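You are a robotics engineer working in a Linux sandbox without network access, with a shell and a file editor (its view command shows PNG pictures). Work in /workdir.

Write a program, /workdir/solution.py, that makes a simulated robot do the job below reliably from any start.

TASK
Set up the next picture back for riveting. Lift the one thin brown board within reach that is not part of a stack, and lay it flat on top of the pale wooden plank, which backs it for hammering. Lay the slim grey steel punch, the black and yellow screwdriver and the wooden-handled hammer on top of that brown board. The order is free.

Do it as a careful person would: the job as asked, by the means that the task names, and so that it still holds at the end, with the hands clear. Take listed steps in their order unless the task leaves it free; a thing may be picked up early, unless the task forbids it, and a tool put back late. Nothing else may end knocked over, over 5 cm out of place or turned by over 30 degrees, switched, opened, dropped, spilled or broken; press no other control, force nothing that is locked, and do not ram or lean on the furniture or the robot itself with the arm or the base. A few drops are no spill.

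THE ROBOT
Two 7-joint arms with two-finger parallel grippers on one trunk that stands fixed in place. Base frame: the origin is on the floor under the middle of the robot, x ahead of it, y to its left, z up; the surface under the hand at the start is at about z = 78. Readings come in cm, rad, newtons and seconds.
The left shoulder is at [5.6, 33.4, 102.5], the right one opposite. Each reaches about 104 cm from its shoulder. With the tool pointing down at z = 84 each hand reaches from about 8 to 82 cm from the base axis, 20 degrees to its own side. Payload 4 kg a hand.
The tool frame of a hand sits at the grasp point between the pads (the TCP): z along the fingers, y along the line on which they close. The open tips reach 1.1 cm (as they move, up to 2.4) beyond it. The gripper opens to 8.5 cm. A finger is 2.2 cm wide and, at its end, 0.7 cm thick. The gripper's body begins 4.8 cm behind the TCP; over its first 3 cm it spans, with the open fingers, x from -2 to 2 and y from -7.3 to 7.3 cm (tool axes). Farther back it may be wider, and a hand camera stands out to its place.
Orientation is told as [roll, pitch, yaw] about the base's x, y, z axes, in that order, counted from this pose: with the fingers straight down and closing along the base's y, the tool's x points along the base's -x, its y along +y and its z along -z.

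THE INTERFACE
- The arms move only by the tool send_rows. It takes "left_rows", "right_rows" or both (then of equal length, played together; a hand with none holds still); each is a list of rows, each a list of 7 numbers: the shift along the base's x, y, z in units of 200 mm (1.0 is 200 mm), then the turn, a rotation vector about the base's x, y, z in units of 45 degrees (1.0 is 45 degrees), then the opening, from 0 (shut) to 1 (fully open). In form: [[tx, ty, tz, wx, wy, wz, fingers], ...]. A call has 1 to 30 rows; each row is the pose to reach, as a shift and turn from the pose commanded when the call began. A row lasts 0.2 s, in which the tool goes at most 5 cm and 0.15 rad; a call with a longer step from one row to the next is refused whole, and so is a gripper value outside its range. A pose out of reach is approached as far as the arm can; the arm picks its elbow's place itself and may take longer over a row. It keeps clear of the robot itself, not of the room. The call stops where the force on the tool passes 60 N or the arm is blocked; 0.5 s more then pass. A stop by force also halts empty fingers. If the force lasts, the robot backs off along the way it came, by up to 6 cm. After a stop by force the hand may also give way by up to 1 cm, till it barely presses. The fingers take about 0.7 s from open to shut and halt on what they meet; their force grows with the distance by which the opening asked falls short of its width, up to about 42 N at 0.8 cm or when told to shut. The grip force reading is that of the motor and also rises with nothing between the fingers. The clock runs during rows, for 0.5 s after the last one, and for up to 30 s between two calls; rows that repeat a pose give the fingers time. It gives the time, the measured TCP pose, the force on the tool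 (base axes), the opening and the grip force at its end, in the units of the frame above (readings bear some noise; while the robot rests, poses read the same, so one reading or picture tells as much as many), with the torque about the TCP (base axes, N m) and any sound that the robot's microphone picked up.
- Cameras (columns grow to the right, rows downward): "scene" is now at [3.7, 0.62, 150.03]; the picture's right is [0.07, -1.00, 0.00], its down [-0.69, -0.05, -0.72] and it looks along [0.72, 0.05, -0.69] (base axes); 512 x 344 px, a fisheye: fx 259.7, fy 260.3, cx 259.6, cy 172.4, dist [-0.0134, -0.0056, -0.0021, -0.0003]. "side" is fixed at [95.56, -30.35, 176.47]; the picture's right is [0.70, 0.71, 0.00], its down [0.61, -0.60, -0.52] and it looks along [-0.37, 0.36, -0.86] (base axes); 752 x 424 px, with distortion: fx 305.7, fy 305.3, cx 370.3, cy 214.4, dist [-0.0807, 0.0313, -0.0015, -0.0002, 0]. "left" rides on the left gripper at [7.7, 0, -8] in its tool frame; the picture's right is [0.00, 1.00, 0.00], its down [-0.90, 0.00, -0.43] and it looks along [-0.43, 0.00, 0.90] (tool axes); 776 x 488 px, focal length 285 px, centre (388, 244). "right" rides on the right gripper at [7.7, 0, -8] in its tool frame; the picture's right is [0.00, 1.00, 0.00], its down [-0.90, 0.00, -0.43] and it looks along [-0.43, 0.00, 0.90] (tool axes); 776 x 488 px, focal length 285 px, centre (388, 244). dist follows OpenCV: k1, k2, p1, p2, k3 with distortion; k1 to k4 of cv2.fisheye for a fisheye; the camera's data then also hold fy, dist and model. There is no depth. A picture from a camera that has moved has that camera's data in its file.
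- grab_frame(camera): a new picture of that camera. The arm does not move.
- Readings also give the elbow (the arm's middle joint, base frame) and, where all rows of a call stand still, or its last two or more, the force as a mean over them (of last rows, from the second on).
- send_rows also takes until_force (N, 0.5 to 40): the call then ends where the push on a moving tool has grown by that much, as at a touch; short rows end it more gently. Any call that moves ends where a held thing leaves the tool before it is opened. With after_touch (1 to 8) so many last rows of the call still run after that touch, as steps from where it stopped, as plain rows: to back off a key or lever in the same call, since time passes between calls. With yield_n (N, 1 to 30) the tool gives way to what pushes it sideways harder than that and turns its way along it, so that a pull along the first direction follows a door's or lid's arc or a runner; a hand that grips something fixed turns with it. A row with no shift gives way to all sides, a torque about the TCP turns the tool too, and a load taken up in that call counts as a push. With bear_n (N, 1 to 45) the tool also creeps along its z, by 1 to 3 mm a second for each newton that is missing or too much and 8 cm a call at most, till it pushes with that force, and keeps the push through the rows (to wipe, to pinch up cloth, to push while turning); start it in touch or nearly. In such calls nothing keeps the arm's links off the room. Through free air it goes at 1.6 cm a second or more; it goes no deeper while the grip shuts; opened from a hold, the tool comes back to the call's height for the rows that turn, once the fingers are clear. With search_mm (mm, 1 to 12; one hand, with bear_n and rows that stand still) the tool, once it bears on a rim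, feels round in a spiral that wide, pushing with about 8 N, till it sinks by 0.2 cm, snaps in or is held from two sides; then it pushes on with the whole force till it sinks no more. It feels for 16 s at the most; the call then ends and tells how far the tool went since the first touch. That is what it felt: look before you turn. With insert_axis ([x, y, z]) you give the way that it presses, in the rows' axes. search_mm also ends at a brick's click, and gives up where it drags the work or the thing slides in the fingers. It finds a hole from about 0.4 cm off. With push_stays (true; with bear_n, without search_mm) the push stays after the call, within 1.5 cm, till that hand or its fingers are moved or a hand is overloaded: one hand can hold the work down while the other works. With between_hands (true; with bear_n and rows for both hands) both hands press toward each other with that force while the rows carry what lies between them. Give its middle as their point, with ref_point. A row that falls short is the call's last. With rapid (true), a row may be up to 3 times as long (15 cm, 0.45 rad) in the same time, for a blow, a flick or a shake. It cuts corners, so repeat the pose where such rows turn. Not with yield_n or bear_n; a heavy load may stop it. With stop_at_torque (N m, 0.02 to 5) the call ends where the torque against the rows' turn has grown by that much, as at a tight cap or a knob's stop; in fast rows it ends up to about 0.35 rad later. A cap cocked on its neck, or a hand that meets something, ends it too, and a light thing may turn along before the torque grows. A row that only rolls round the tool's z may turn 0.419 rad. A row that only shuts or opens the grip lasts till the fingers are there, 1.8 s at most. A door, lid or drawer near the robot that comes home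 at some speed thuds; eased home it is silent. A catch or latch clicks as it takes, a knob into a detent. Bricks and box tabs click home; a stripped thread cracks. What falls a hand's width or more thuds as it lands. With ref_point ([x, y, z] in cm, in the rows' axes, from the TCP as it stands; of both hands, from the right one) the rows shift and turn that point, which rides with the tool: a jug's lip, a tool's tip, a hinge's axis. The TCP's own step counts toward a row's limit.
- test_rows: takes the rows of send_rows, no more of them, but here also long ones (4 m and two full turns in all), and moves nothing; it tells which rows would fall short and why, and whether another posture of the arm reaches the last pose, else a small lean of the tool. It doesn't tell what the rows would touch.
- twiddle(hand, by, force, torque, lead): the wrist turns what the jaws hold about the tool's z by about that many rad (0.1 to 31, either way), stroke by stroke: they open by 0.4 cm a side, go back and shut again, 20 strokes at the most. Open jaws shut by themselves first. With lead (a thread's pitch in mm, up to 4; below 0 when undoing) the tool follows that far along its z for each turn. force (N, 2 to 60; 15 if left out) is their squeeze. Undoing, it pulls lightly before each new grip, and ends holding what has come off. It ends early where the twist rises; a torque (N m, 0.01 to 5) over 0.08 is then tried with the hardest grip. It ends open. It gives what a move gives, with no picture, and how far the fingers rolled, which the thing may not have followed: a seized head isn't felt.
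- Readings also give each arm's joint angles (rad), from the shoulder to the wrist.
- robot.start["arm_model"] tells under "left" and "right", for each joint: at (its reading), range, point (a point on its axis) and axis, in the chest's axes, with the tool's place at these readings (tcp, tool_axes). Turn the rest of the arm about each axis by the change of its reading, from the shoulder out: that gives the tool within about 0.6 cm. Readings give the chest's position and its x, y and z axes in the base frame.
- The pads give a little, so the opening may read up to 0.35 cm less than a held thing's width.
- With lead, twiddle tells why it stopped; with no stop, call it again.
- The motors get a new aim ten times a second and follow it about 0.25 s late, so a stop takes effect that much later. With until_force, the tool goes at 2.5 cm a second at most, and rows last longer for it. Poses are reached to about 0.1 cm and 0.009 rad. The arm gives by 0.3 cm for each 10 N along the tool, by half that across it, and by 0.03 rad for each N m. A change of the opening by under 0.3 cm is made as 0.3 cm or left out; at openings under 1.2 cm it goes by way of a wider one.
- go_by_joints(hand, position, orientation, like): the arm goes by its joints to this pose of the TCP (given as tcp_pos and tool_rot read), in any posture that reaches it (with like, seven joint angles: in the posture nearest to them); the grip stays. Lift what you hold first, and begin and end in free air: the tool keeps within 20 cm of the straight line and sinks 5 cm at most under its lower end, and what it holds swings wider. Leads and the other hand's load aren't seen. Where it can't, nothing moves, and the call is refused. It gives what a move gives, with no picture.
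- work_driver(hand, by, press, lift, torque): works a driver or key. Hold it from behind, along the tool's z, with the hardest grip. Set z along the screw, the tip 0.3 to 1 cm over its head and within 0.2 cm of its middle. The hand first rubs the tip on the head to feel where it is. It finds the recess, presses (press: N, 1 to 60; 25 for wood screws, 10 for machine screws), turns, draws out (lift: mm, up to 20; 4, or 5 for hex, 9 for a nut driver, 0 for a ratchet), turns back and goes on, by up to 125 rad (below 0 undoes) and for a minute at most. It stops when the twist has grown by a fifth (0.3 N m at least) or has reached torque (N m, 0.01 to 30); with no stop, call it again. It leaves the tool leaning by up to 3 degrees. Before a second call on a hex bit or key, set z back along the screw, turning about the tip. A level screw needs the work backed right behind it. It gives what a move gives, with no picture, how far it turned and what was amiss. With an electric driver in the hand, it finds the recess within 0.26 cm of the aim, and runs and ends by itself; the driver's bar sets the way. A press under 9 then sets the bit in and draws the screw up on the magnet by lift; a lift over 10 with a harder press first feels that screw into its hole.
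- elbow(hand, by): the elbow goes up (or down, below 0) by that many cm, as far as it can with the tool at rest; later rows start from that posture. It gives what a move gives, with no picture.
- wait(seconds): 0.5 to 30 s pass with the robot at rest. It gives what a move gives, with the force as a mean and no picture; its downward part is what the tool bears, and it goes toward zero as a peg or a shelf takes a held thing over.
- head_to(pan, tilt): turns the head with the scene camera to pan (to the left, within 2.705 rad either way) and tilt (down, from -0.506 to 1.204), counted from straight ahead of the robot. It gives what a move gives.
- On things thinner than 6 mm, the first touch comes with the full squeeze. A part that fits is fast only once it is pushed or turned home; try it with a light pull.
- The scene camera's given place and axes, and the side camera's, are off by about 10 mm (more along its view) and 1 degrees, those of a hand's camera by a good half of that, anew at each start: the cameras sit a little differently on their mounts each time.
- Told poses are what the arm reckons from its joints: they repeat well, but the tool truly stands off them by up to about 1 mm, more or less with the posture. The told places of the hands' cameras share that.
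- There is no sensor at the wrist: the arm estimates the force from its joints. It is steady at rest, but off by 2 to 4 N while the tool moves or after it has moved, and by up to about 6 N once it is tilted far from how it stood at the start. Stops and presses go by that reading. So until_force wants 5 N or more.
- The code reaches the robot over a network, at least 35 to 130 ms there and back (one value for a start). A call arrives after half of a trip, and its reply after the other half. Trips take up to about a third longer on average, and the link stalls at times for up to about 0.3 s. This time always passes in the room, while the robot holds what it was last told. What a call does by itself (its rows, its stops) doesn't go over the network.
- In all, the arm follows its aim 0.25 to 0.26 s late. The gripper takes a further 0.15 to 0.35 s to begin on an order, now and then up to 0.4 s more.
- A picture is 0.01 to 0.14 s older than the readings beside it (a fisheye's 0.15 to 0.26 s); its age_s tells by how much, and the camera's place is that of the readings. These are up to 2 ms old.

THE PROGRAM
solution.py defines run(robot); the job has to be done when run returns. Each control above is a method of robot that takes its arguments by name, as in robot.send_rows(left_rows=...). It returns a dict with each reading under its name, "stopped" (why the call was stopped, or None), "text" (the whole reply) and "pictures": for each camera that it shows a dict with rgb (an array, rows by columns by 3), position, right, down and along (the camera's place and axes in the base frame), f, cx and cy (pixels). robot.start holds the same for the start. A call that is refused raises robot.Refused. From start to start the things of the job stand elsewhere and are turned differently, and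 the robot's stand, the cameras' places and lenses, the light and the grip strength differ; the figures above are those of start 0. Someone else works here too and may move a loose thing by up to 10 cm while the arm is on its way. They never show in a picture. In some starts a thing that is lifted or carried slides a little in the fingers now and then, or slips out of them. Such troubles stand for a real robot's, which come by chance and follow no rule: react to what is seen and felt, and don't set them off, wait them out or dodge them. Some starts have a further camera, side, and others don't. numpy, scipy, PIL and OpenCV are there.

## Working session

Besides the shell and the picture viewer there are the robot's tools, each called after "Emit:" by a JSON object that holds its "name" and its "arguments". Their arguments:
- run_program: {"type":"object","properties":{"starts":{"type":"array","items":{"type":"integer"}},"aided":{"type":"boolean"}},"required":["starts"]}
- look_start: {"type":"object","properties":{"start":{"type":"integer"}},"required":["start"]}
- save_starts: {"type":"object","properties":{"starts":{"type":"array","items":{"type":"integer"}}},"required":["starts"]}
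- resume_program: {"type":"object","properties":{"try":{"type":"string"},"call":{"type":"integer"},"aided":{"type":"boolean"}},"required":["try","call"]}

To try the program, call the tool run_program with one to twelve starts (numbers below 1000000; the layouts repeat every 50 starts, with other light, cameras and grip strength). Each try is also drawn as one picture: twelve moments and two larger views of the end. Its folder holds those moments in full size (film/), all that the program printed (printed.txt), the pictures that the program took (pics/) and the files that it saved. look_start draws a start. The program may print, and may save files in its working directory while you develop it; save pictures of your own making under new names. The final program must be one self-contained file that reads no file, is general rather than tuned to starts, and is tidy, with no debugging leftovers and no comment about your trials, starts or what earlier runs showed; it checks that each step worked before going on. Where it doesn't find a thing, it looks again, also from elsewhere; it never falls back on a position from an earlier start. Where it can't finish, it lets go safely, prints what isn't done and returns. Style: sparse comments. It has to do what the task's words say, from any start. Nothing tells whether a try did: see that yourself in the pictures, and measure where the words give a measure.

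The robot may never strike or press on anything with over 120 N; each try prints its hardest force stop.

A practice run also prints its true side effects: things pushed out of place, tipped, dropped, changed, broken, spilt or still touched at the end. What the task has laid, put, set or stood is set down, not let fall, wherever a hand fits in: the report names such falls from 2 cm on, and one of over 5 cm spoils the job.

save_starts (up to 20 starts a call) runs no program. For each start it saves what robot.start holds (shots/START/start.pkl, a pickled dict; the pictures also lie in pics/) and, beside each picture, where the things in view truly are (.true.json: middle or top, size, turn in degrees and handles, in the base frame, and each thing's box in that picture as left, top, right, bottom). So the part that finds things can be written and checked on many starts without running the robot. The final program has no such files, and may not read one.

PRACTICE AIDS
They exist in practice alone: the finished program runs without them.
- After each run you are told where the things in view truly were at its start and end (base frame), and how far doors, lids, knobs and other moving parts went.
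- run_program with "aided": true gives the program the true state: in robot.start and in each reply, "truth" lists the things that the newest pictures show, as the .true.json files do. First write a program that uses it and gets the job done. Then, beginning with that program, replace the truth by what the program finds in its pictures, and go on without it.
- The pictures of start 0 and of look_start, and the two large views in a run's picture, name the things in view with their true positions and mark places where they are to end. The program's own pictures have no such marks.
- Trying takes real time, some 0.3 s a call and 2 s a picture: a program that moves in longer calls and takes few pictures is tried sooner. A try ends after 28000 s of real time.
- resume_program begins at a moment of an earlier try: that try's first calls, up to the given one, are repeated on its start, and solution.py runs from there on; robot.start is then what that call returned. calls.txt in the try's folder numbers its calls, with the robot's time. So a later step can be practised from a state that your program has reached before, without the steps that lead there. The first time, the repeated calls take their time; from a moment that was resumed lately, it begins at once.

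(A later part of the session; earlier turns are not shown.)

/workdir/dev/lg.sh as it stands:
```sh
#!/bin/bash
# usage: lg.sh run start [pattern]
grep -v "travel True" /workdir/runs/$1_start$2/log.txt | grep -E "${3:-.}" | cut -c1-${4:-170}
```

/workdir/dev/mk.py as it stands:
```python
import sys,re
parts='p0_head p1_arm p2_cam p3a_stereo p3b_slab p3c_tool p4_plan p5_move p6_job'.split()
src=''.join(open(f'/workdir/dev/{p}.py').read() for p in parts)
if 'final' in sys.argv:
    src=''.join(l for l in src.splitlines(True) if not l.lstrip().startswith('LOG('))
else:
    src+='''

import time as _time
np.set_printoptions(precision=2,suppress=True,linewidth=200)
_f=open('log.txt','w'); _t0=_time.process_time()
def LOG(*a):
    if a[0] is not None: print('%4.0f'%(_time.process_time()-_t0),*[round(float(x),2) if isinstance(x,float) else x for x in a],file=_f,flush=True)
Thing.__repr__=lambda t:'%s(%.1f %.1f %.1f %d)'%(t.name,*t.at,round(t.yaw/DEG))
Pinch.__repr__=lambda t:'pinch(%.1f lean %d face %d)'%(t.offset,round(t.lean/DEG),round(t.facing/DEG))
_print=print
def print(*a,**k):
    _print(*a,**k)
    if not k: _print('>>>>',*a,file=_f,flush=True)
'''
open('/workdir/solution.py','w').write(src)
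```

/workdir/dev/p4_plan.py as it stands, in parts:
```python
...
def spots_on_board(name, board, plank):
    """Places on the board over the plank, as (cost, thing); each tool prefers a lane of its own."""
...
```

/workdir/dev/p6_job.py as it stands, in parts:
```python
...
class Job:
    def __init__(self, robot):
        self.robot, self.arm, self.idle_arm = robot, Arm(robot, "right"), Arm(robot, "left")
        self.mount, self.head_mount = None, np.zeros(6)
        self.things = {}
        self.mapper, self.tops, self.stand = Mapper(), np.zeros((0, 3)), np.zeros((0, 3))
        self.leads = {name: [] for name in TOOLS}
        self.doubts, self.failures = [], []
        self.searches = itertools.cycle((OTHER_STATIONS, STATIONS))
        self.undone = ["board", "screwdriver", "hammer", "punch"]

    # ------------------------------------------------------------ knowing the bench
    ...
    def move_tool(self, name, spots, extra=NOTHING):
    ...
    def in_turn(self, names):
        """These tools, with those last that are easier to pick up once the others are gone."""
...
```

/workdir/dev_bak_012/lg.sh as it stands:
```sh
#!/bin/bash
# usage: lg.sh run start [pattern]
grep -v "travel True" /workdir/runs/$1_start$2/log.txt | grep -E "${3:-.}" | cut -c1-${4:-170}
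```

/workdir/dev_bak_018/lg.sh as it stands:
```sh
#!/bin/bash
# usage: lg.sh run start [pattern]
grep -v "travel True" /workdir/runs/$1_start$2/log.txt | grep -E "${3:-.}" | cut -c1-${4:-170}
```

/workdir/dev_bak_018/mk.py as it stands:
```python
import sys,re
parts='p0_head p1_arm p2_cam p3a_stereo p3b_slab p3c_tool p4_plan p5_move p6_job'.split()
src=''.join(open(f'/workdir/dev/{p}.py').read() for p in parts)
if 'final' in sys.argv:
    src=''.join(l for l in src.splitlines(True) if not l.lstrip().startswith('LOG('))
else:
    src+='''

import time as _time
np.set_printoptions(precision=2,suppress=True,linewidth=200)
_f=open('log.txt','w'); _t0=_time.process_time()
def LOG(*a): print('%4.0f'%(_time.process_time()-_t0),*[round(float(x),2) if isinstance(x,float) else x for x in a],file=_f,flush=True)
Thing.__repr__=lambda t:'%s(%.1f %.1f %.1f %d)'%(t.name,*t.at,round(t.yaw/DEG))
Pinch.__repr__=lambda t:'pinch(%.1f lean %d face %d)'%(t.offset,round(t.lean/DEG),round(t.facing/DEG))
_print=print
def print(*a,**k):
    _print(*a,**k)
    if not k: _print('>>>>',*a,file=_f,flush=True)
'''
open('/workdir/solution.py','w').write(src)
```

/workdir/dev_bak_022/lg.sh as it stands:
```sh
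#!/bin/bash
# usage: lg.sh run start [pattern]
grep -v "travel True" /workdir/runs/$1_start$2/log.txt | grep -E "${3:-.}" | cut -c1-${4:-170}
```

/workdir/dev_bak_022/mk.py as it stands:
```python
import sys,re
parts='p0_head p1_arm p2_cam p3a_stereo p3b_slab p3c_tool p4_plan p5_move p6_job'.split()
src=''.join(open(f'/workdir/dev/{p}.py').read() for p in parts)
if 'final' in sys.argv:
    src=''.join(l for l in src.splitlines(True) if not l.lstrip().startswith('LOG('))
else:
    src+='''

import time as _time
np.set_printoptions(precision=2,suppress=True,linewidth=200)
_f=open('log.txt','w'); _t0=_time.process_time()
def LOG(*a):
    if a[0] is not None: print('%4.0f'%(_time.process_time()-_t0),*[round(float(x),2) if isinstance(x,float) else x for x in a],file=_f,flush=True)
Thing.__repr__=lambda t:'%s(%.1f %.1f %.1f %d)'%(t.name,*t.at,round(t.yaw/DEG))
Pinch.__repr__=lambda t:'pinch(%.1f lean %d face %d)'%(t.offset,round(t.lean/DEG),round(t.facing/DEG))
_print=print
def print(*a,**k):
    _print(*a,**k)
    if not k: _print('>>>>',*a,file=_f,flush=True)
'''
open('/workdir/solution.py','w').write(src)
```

```bash
cd /workdir/dev; cat batch.sh; nohup ./batch.sh 0 50 r1 >/dev/null 2>&1 &
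cd /workdir/dev; python mk.py; python lint.py; sleep 400; cat r1.sum; grep -v ' ok ' r1.txt
```

```text
#!/bin/bash
# batch.sh from to name
python world.py $1 $2 2 > /tmp/$3.a 2>&1 &
python world.py $(($1+1)) $2 2 > /tmp/$3.b 2>&1
wait
sort -n /tmp/$3.a /tmp/$3.b > /workdir/dev/$3.txt
awk '{print $2}' /workdir/dev/$3.txt | sort | uniq -c
1589 lines; long: [(1303, 193), (1507, 122), (1558, 122), (1583, 147)]
unused attrs {'__repr__'}
blank-line faults [1582, 1587]cat: r1.sum: No such file or directory
```

```bash
cd /workdir/dev; ls -la r1* ; awk '{print $2}' r1.txt | sort | uniq -c; grep -v ' ok ' r1.txt; pgrep -af world.py; sed -n '1507p;1558p' ../solution.py
```

```text
-rw-r--r-- 1 agent agent 6348 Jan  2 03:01 r1.txt
     50 ok
        LOG("laid", board.at - self.things["board"].at, (board.yaw - self.things["board"].yaw) / DEG, support, tilt / DEG)
                self.move_tool(name, lambda thing: spots_on_board(thing.name, self.things["board"], self.things["plank"]))
```

```bash
cd /workdir/dev; python - <<'E'
s=open('p6_job.py').read()
old='''            self.failures = []
            for name in self.in_turn(self.undone):
                self.move_tool(name, lambda thing: spots_on_board(thing.name, self.things["board"], self.things["plank"]))
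'''
new='''            self.failures = []
            for name in self.in_turn(self.undone):
                self.move_tool(name, lambda _: spots_on_board(name, self.things["board"], self.things["plank"]))
'''
assert old in s
open('p6_job.py','w').write(s.replace(old,new))
E
python mk.py; python lint.py; cat r1.txt | cut -c1-150
```

```text
1589 lines; long: [(1303, 193), (1507, 122), (1583, 147)]
unused attrs {'__repr__'}
blank-line faults [1582, 1587]
0 ok off0 yaw128 aside1 short2 h:l-12 k0 s:l58 k-24 h:l0 k0 p:l0 k0 worst 0.5 ('rload', 'board', 'put hammer', [37.0, 14.0, 82.0]) 14s 
1 ok off0 yaw104 aside0 short0 s:l52 k0 h:l0 k0 p:l0 k0 worst 0.5 ('rload', 'board', 'put hammer', [38.0, 8.0, 82.0]) 11s 
2 ok off0 yaw74 aside0 short0 s:l58 k-50 h:l24 k0 p:l12 k0 worst 0.5 ('rload', 'board', 'put hammer', [46.0, 35.0, 82.0]) 7s 
3 ok off4 yaw86 aside0 short0 s:l45 k-12 h:l12 k0 p:l-24 k0 worst 0.3 ('rload', 'plank', 'lay', [50.0, 7.0, 87.0]) 10s 
4 ok off0 yaw97 aside0 short0 s:l45 k0 h:l0 k0 p:l0 k0 worst 0.5 ('rload', 'board', 'put hammer', [38.0, 7.0, 82.0]) 6s 
5 ok off0 yaw98 aside0 short0 s:l45 k12 h:l0 k0 p:l0 k0 worst 0.5 ('rload', 'board', 'put hammer', [35.0, 9.0, 82.0]) 11s 
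6 ok off0 yaw92 aside0 short0 s:l58 k-12 h:l0 k0 p:l0 k0 worst 0.5 ('rload', 'board', 'put hammer', [33.0, 23.0, 82.0]) 10s 
7 ok off0 yaw99 aside0 short0 s:l58 k42 h:l12 k0 p:l-24 k0 worst 0.5 ('rload', 'board', 'put hammer', [39.0, 32.0, 82.0]) 8s 
8 ok off3 yaw121 aside0 short0 s:l35 k0 h:l0 k0 p:l0 k0 worst 0.5 ('rload', 'board', 'put hammer', [42.0, 12.0, 82.0]) 13s 
9 ok off0 yaw80 aside0 short0 s:l52 k-12 h:l12 k0 p:l0 k0 worst 0.5 ('rload', 'board', 'put hammer', [46.0, 23.0, 82.0]) 9s 
10 ok off0 yaw111 aside0 short0 s:l52 k34 h:l24 k0 p:l0 k0 worst 0.5 ('rload', 'board', 'put hammer', [37.0, -0.0, 82.0]) 6s 
11 ok off0 yaw115 aside0 short0 s:l0 k0 h:l52 k24 p:l-12 k0 worst 0.5 ('rload', 'board', 'put hammer', [37.0, 1.0, 82.0]) 11s 
12 ok off0 yaw91 aside0 short0 s:l35 k-24 h:l12 k0 p:l0 k0 worst 0.5 ('rload', 'board', 'put hammer', [34.0, 25.0, 82.0]) 8s 
13 ok off0 yaw111 aside0 short0 s:l24 k0 h:l45 k0 p:l24 k0 worst 0.5 ('rload', 'board', 'put hammer', [40.0, 21.0, 82.0]) 11s 
14 ok off0 yaw107 aside0 short0 s:l35 k0 h:l35 k12 p:l12 k0 worst 0.5 ('rload', 'board', 'put hammer', [38.0, 24.0, 82.0]) 6s 
15 ok off0 yaw86 aside0 short0 s:l35 k0 h:l24 k0 p:l12 k0 worst 0.5 ('rload', 'board', 'put hammer', [32.0, 41.0, 82.0]) 10s 
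16 ok off2 yaw128 aside0 short0 s:l62 k42 h:l0 k0 p:l-24 k0 worst 0.5 ('rload', 'board', 'put hammer', [47.0, 13.0, 82.0]) 7s 
17 ok off0 yaw98 aside0 short0 s:l58 k42 h:l0 k0 p:l-12 k0 worst 0.4 ('rhand', 'hammer', 'take', [67.0, -10.0, 87.0]) 12s 
18 ok off0 yaw83 aside0 short0 s:l52 k-12 h:l24 k0 p:l12 k0 worst 0.5 ('rload', 'board', 'put hammer', [40.0, 19.0, 82.0]) 4s 
19 ok off0 yaw116 aside0 short0 s:l35 k-42 h:l52 k-12 p:l-24 k0 worst 0.4 ('rhand', 'caddy', 'grasp screwdriver', [92.0, -25.0, 80.0]) 5s 
20 ok off0 yaw110 aside0 short0 s:l0 k0 h:l52 k12 p:l0 k0 worst 0.5 ('rload', 'board', 'put hammer', [45.0, -3.0, 82.0]) 9s 
21 ok off2 yaw80 aside0 short0 s:l62 k-34 h:l12 k0 p:l12 k0 worst 0.5 ('rload', 'board', 'put hammer', [43.0, 28.0, 82.0]) 8s 
22 ok off0 yaw110 aside0 short0 s:l24 k0 h:l35 k0 p:l12 k0 worst 0.5 ('rload', 'board', 'put hammer', [36.0, 19.0, 82.0]) 7s 
23 ok off0 yaw88 aside0 short0 s:l58 k24 h:l0 k0 p:l12 k0 worst 0.5 ('rload', 'board', 'put hammer', [39.0, 16.0, 82.0]) 9s 
24 ok off0 yaw110 aside0 short0 s:l45 k0 h:l35 k-12 p:l-24 k0 worst 0.5 ('rload', 'board', 'put hammer', [29.0, 41.0, 82.0]) 5s 
25 ok off0 yaw86 aside1 short0 h:l12 k0 s:l58 k0 h:l0 k0 p:l0 k0 worst 0.4 ('rload', 'board', 'put hammer aside', [56.0, -2.0, 87.0]) 10s 
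26 ok off0 yaw100 aside0 short0 s:l58 k12 h:l-12 k0 p:l0 k0 worst 0.5 ('rload', 'board', 'put hammer', [44.0, 4.0, 82.0]) 9s 
27 ok off0 yaw92 aside0 short0 s:l0 k0 h:l0 k0 p:l0 k0 worst 0.5 ('rload', 'board', 'put hammer', [35.0, 9.0, 82.0]) 19s 
28 ok off2 yaw92 aside1 short0 h:l0 k0 s:l12 k0 h:l12 k0 p:l24 k0 worst 0.5 ('rload', 'board', 'put hammer', [38.0, 26.0, 82.0]) 16s 
29 ok off0 yaw92 aside1 short0 h:l0 k0 s:l35 k24 h:l0 k0 p:l0 k0 worst 0.5 ('rload', 'board', 'put hammer', [34.0, 15.0, 82.0]) 15s 
30 ok off2 yaw110 aside0 short0 s:l45 k0 h:l12 k0 p:l35 k0 worst 0.5 ('rload', 'board', 'put hammer', [49.0, 21.0, 82.0]) 8s 
31 ok off0 yaw111 aside0 short0 s:l58 k24 h:l24 k0 p:l-24 k0 worst 0.5 ('rload', 'board', 'put hammer', [43.0, 32.0, 82.0]) 10s 
32 ok off0 yaw92 aside0 short0 s:l0 k0 h:l35 k-12 p:l-12 k0 worst 0.5 ('rload', 'board', 'put hammer', [35.0, 18.0, 82.0]) 11s 
33 ok off0 yaw114 aside0 short0 s:l0 k0 h:l24 k0 p:l0 k0 worst 0.5 ('rload', 'board', 'put hammer', [38.0, -2.0, 82.0]) 12s 
34 ok off0 yaw87 aside0 short0 h:l58 k-24 p:l12 k0 s:l58 k34 worst 0.5 ('rload', 'board', 'put hammer', [40.0, 30.0, 82.0]) 4s 
35 ok off0 yaw104 aside0 short0 s:l35 k0 h:l35 k0 p:l-24 k0 worst 0.5 ('rload', 'board', 'put hammer', [32.0, 28.0, 82.0]) 6s 
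36 ok off2 yaw80 aside0 short0 s:l45 k0 h:l24 k0 p:l12 k0 worst 0.5 ('rload', 'board', 'put hammer', [43.0, 36.0, 82.0]) 8s 
37 ok off0 yaw92 aside0 short0 s:l58 k-12 h:l12 k0 p:l24 k0 worst 0.5 ('rload', 'board', 'put hammer', [39.0, 30.0, 82.0]) 14s 
38 ok off0 yaw98 aside0 short0 s:l45 k-24 h:l0 k0 p:l-24 k0 worst 0.5 ('rload', 'board', 'put hammer', [42.0, 23.0, 82.0]) 13s 
39 ok off0 yaw89 aside0 short0 s:l62 k-42 h:l12 k0 p:l24 k0 worst 0.5 ('rload', 'board', 'put hammer', [32.0, 34.0, 82.0]) 14s 
40 ok off0 yaw116 aside0 short0 s:l35 k0 h:l52 k50 p:l24 k0 worst 0.5 ('rload', 'board', 'put hammer', [42.0, 22.0, 82.0]) 9s 
41 ok off0 yaw131 aside0 short0 s:l35 k0 h:l35 k0 p:l0 k0 worst 0.5 ('rload', 'board', 'put hammer', [48.0, 2.0, 82.0]) 8s 
42 ok off10 yaw104 aside0 short0 s:l62 k-24 h:l35 k0 p:l45 k0 worst 0.5 ('rload', 'board', 'put hammer', [49.0, 35.0, 82.0]) 14s 
43 ok off0 yaw94 aside0 short0 s:l45 k12 h:l35 k0 p:l0 k0 worst 0.5 ('rload', 'board', 'put hammer', [41.0, 9.0, 82.0]) 6s 
44 ok off0 yaw116 aside0 short0 s:l58 k0 h:l24 k0 p:l35 k0 worst 0.5 ('rload', 'board', 'put hammer', [39.0, 33.0, 82.0]) 11s 
45 ok off0 yaw92 aside0 short0 s:l45 k-12 h:l12 k0 p:l-24 k0 worst 0.5 ('rload', 'board', 'put hammer', [39.0, 30.0, 82.0]) 16s 
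46 ok off0 yaw119 aside0 short0 s:l35 k0 h:l0 k0 p:l-12 k0 worst 0.5 ('rload', 'board', 'put hammer', [44.0, 14.0, 82.0]) 13s 
47 ok off4 yaw85 aside0 short0 s:l12 k0 h:l35 k-12 p:l-24 k0 worst 0.3 ('rload', 'plank', 'lay', [49.0, 1.0, 87.0]) 15s 
48 ok off0 yaw140 aside1 short0 h:l12 k0 s:l12 k0 h:l0 k0 p:l0 k0 worst 0.5 ('rload', 'board', 'put hammer', [39.0, 5.0, 82.0]) 18s 
49 ok off0 yaw80 aside0 short0 s:l58 k34 h:l0 k0 p:l0 k0 worst 0.5 ('rload', 'board', 'put hammer', [44.0, 9.0, 82.0]) 15s 
```

Emit:
{"name": "run_program", "arguments": {"starts": [90,92,98]}}

```text
start 90: the program ran to its end; ended at 401 s after 246 calls; force stops 0; side effects: none; picture: runs/025_start90/film.png
truly, at the start (base frame, cm): work board middle [72.0, 23.0, 87.4], turned -90.0 degrees; scrap plank middle [44.3, 28.4, 78.6], turned 63.0 degrees; nail punch middle [47.9, -19.1, 78.5], turned -75.0 degrees; screwdriver middle [59.2, -6.2, 78.9], turned 161.0 degrees; hammer middle [98.7, 1.0, 79.2], turned -39.0 degrees; hand cleaner tub middle [72.0, 23.0, 82.5], turned -90.0 degrees; ink pad middle [64.0, 59.0, 78.8], turned -90.0 degrees; picture hanger middle [71.3, 0.7, 78.1], turned -150.0 degrees; tile shard middle [79.1, 50.3, 77.5], turned -90.0 degrees
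truly, at the end (base frame, cm): work board middle [44.3, 28.5, 79.3], turned -88.0 degrees; scrap plank middle [44.3, 28.4, 78.6], turned 63.0 degrees; nail punch middle [46.0, 28.8, 80.0], turned 92.0 degrees; screwdriver middle [50.0, 26.6, 80.3], turned -89.0 degrees; hammer middle [39.5, 28.5, 80.7], turned 90.0 degrees; paint brush middle [39.0, 80.0, 78.8], turned -82.0 degrees; lid middle [72.0, 23.0, 86.8], turned -90.0 degrees; hand cleaner tub middle [72.0, 23.0, 82.5], turned -90.0 degrees
truly, parts that move: picture hanger ring turns from 0 (shut) to 100 (open) degrees: -2.9 at the start, -2.9 to 29.5 on the way, -2.9 at the end; picture hanger ring turns from 0 (shut) to 100 (open) degrees: 26.7 at the start, 26.7 to 26.7 on the way, 26.7 at the end; picture hanger ring turns from 0 (shut) to 100 (open) degrees: 29.5 at the start, 29.5 to 29.5 on the way, 29.5 at the end; picture hanger ring turns from 0 (shut) to 100 (open) degrees: 5.9 at the start, 5.9 to 5.9 on the way, 5.9 at the end; picture hanger ring turns from 0 (shut) to 100 (open) degrees: -6.9 at the start, -6.9 to -6.9 on the way, -6.9 at the end; picture hanger ring turns from 0 (shut) to 100 (open) degrees: -2.9 at the start, -2.9 to -2.9 on the way, -2.9 at the end; picture hanger ring turns from 0 (shut) to 100 (open) degrees: 26.6 at the start, 26.6 to 26.6 on the way, 26.6 at the end
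Trying again: the fingers did not close on the hammer.
Trying again: the fingers did not close on the hammer.
Trying again: the hammer is no longer between the fingers.
Trying again: the fingers did not close on the hammer.
The board and the three tools are in place.

start 92: the program ran to its end; ended at 313 s after 190 calls; force stops 0; side effects: none; picture: runs/025_start92/film.png
truly, at the start (base frame, cm): work board middle [77.0, 23.0, 87.4], turned -90.0 degrees; scrap plank middle [62.3, 41.1, 78.6], turned 178.0 degrees; nail punch middle [43.3, -30.4, 78.5], turned 134.0 degrees; screwdriver middle [89.4, 4.1, 78.9], turned 90.0 degrees; hammer middle [65.2, -10.7, 79.2], turned 175.0 degrees; hand cleaner tub middle [77.0, 23.0, 82.5], turned -90.0 degrees; picture hanger middle [76.3, 0.7, 78.1], turned -150.0 degrees; picture hanger ring middle [77.1, -0.7, 78.1], turned to -2.9 degrees (shut 0.0, open 100.0)
truly, at the end (base frame, cm): work board middle [51.5, 39.3, 79.3], turned -76.0 degrees; scrap plank middle [62.3, 41.1, 78.6], turned 178.0 degrees; nail punch middle [54.9, 33.0, 80.0], turned -77.0 degrees; screwdriver middle [57.7, 40.1, 80.3], turned 103.0 degrees; hammer middle [49.0, 29.7, 80.7], turned -92.0 degrees; lid middle [77.0, 23.0, 86.8], turned -90.0 degrees; hand cleaner tub middle [77.0, 23.0, 82.5], turned -90.0 degrees; ink pad middle [69.0, 59.0, 78.8], turned -90.0 degrees; paint brush middle [44.0, 80.0, 78.8], turned -82.0 degrees
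truly, parts that move: picture hanger ring turns from 0 (shut) to 100 (open) degrees: -2.9 at the start, -2.9 to -2.9 on the way, -2.9 at the end; picture hanger ring turns from 0 (shut) to 100 (open) degrees: -2.9 at the start, -2.9 to -2.9 on the way, -2.9 at the end; picture hanger ring turns from 0 (shut) to 100 (open) degrees: 26.7 at the start, 26.7 to 26.7 on the way, 26.7 at the end; picture hanger ring turns from 0 (shut) to 100 (open) degrees: 5.9 at the start, 5.9 to 5.9 on the way, 5.9 at the end; picture hanger ring turns from 0 (shut) to 100 (open) degrees: 29.5 at the start, 29.5 to 29.5 on the way, 29.5 at the end; picture hanger ring turns from 0 (shut) to 100 (open) degrees: -7.6 at the start, -7.6 to -7.6 on the way, -7.6 at the end; picture hanger ring turns from 0 (shut) to 100 (open) degrees: 18.8 at the start, 18.8 to 18.8 on the way, 18.8 at the end; picture hanger ring turns from 0 (shut) to 100 (open) degrees: -6.9 at the start, -6.9 to -6.9 on the way, -6.9 at the end
The board and the three tools are in place.

start 98: the program ran to its end; ended at 357 s after 230 calls; force stops 0; side effects: none; picture: runs/025_start98/film.png
truly, at the start (base frame, cm): work board middle [72.0, 23.0, 87.4], turned -90.0 degrees; scrap plank middle [46.7, 4.3, 78.6], turned 166.0 degrees; nail punch middle [41.7, -16.6, 78.5], turned -172.0 degrees; screwdriver middle [82.6, -22.4, 78.9], turned 6.0 degrees; hammer middle [78.4, -11.3, 79.2], turned 8.0 degrees; hand cleaner tub middle [72.0, 23.0, 82.5], turned -90.0 degrees; picture hanger middle [71.3, 0.7, 78.1], turned -150.0 degrees
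truly, at the end (base frame, cm): work board middle [46.0, 4.2, 79.3], turned -41.0 degrees; scrap plank middle [46.7, 4.3, 78.6], turned 166.0 degrees; nail punch middle [47.4, 5.3, 80.0], turned 139.0 degrees; screwdriver middle [50.3, 8.5, 80.4], turned 139.0 degrees; hammer middle [43.2, 0.5, 80.7], turned -41.0 degrees; picture hanger middle [71.3, 0.7, 78.1], turned -150.0 degrees; picture hanger ring middle [72.1, -0.7, 78.1], turned to -2.9 degrees (shut 0.0, open 100.0); lid middle [72.0, 23.0, 86.8], turned -90.0 degrees; paint brush middle [39.0, 80.0, 78.8], turned -82.0 degrees; hand cleaner tub middle [72.0, 23.0, 82.5], turned -90.0 degrees
truly, parts that move: picture hanger ring turns from 0 (shut) to 100 (open) degrees: -2.9 at the start, -2.9 to 26.7 on the way, -2.9 at the end; picture hanger ring turns from 0 (shut) to 100 (open) degrees: 26.7 at the start, 26.7 to 26.7 on the way, 26.7 at the end; picture hanger ring turns from 0 (shut) to 100 (open) degrees: -6.9 at the start, -6.9 to -6.9 on the way, -6.9 at the end; picture hanger ring turns from 0 (shut) to 100 (open) degrees: 29.5 at the start, 29.5 to 29.5 on the way, 29.5 at the end; picture hanger ring turns from 0 (shut) to 100 (open) degrees: 5.9 at the start, 5.9 to 5.9 on the way, 5.9 at the end; picture hanger ring turns from 0 (shut) to 100 (open) degrees: -2.9 at the start, -2.9 to -2.9 on the way, -2.9 at the end; picture hanger ring turns from 0 (shut) to 100 (open) degrees: 26.6 at the start, 26.6 to 26.6 on the way, 26.6 at the end; picture hanger ring turns from 0 (shut) to 100 (open) degrees: 18.8 at the start, 18.8 to 18.8 on the way, 18.8 at the end
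Trying again: the move was cut short.
The board and the three tools are in place.
```

View /workdir/runs/025_start90/film.png

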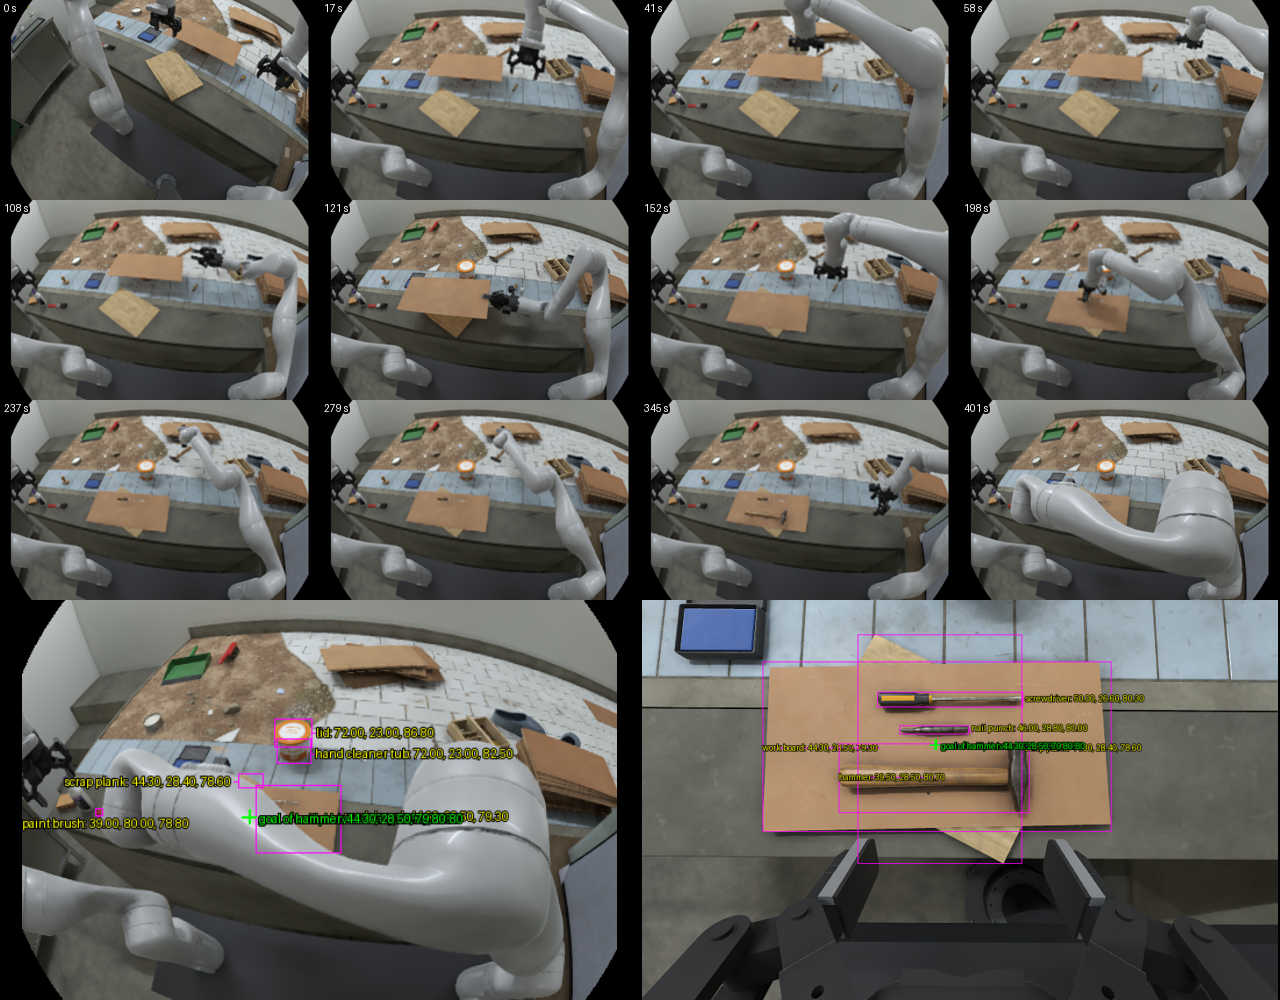

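```bash
cd /workdir/dev; ./lg.sh 025 90 'plan|holds|rise|^at|low|Trying' 220 | tail -60; echo; ./lg.sh 025 98 'plan|travel|^at|Trying' 220 | tail -50
```

```text
  11 slab plank 1.6849278 plank(44.3 28.5 78.0 63) 1.0
  11 slab plank 1.3187071 plank(45.5 28.2 78.0 78) 0.16
  11 slab plank 1.1799628 plank(44.5 28.5 78.0 55) 0.13
  42 holds board 0.27 [0.9 1.7 3.8] [-0.39  0.14  0.11]
  42 holds board 0.27 [ 0.7 -0.7  1.1] [-0.75  0.1   0.2 ]
  42 holds board 0.27 [ 0.3 -1.8  0.8] [-0.69  0.    0.15]
  42 slab plank 0.9471795 plank(44.3 27.6 78.0 65) 0.3
  42 slab plank 0.79801226 plank(45.3 26.7 78.0 82) 0.16
  42 slab plank 0.7282767 plank(44.6 28.5 78.0 59) 0.36
  42 holds board 0.27 [ 0.  -1.4  0.8] [-0.71  0.    0.1 ]
  42 holds board 0.27 [-0.6 -0.7  1.8] [-0.31  0.07  0.16]
  51 plan screwdriver(59.3 -6.2 78.0 162) (pinch(-5.0 lean -24 face 0), 0, 5.5, screwdriver(50.3 26.6 79.5 271))
  51 low 0.59 0.3
  51 rise 0.15
  51 holds screwdriver 1.73 [-2.1 -0.9 -0.1] [ 0.23 -0.34  0.1 ]
  51 holds screwdriver 1.73 [-0.7 -1.9 -0.1] [ 0.37 -0.02  0.19]
  51 holds screwdriver 1.73 [ 2.1 -0.2 -0.3] [0.11 0.19 0.01]
  51 holds screwdriver 1.73 [ 0.7 -0.4  1.2] [0.08 0.1  0.3 ]
  54 plan hammer(98.6 0.7 78.0 322) (pinch(-3.5 lean 52 face 0), 50, 8.54, hammer(39.5 28.3 79.5 91))
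  54 low 0.41 0.6
  54 rise 0.56
  54 holds hammer 0.0 [-1.6  0.2 10.4] [ 0.24 -0.06  0.11]
>>>> Trying again: the fingers did not close on the hammer.
  56 plan hammer(99.3 0.9 78.0 328) (pinch(-3.5 lean 52 face 0), 42, 7.0, hammer(39.5 28.3 79.5 91))
  56 low 0.4 0.6
  56 rise 0.15
  56 holds hammer 0.0 [-1.6 -0.1 13.5] [0.28 0.01 0.1 ]
>>>> Trying again: the fingers did not close on the hammer.
  59 plan hammer(100.0 1.4 78.0 337) (pinch(-3.5 lean 58 face 0), 24, 5.8, hammer(39.5 28.3 79.5 91))
  59 low 0.36 1.79
>>>> Trying again: the hammer is no longer between the fingers.
  61 plan hammer(100.0 1.4 78.0 338) (pinch(-3.5 lean 58 face 0), 24, 5.8, hammer(39.5 28.3 79.5 91))
  61 low 0.36 1.2
  61 rise 0.14
  61 holds hammer 0.0 [-0.7 -1.   8.8] [0.4  0.14 0.11]
>>>> Trying again: the fingers did not close on the hammer.
  64 plan hammer(100.2 2.0 78.0 344) (pinch(-5.0 lean 52 face 0), 24, 8.54, hammer(39.5 28.3 79.5 91))
  64 low 0.4 0.41
  64 rise 0.15
  64 holds hammer 2.13 [-1.2  0.5  5.2] [ 0.31  0.16 -0.02]
  64 holds hammer 2.08 [ 0.6 -0.4  0.5] [0.3  0.35 0.15]
  64 holds hammer 2.08 [-0.8 -0.5 -1.1] [0.34 0.1  0.06]
  64 holds hammer 2.08 [0.3 1.5 1.8] [-0.26 -0.1   0.18]
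  67 plan punch(47.7 -18.8 78.0 284) (pinch(-0.8 lean 12 face 0), 0, 4.7, punch(46.1 28.5 79.5 91))
  67 low 0.71 0.31
  67 rise 0.11
  67 holds punch 0.92 [ 0.6  0.1 -1.8] [ 0.    0.06 -0.03]
  67 holds punch 0.92 [ 1.5 -0.9 -1.4] [ 0.23  0.28 -0.13]
  67 holds punch 0.92 [ 0.4 -1.2 -0.7] [ 0.26  0.06 -0.03]
  67 holds punch 0.92 [-1.2 -1.2  0.8] [ 0.22 -0.08  0.01]

  11 slab plank 1.6859717 plank(46.7 4.2 78.0 166) 1.0
  11 slab plank 1.1951538 plank(46.8 4.2 78.0 -13) 0.37
  11 slab plank 1.1228424 plank(46.8 3.6 78.0 140) 0.11
  46 plan hammer(78.6 -11.6 78.0 9) (pinch(-6.5 lean 12 face 0), 0, 7.0, hammer(52.0 -40.0 78.0 39))
  48 slab plank 0.8096901 plank(48.0 3.7 78.0 166) 0.51
  48 slab plank 0.6990034 plank(48.0 3.7 78.0 166) 0.51
  48 slab plank 0.6723958 plank(51.6 -2.4 78.0 76) 0.39
  55 plan screwdriver(82.5 -22.6 78.0 6) (pinch(-5.0 lean 12 face 0), 0, 5.5, screwdriver(50.4 8.3 79.5 139))
  59 plan hammer(51.9 -40.2 78.0 39) (pinch(-6.5 lean 0 face 0), 0, 5.8, hammer(43.2 0.2 79.5 319))
  59 travel False 4.7 3.0 [38.35  4.5  86.93] [ 11.36 -21.98   0.04] [-0.42 -0.06  0.15  0.12 -0.11 -0.05  1.25] stopped in row 8 (right hand): the held thing left the tool; the commanded pose is now the measured one
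>>>> Trying again: the move was cut short.
  68 plan hammer(58.2 -23.0 78.0 358) (pinch(-6.5 lean 0 face 0), 0, 5.8, hammer(43.2 0.2 79.5 319))
  72 plan punch(41.8 -16.7 78.0 188) (pinch(-0.8 lean 0 face 180), 0, 4.7, punch(47.6 5.2 79.5 139))
```

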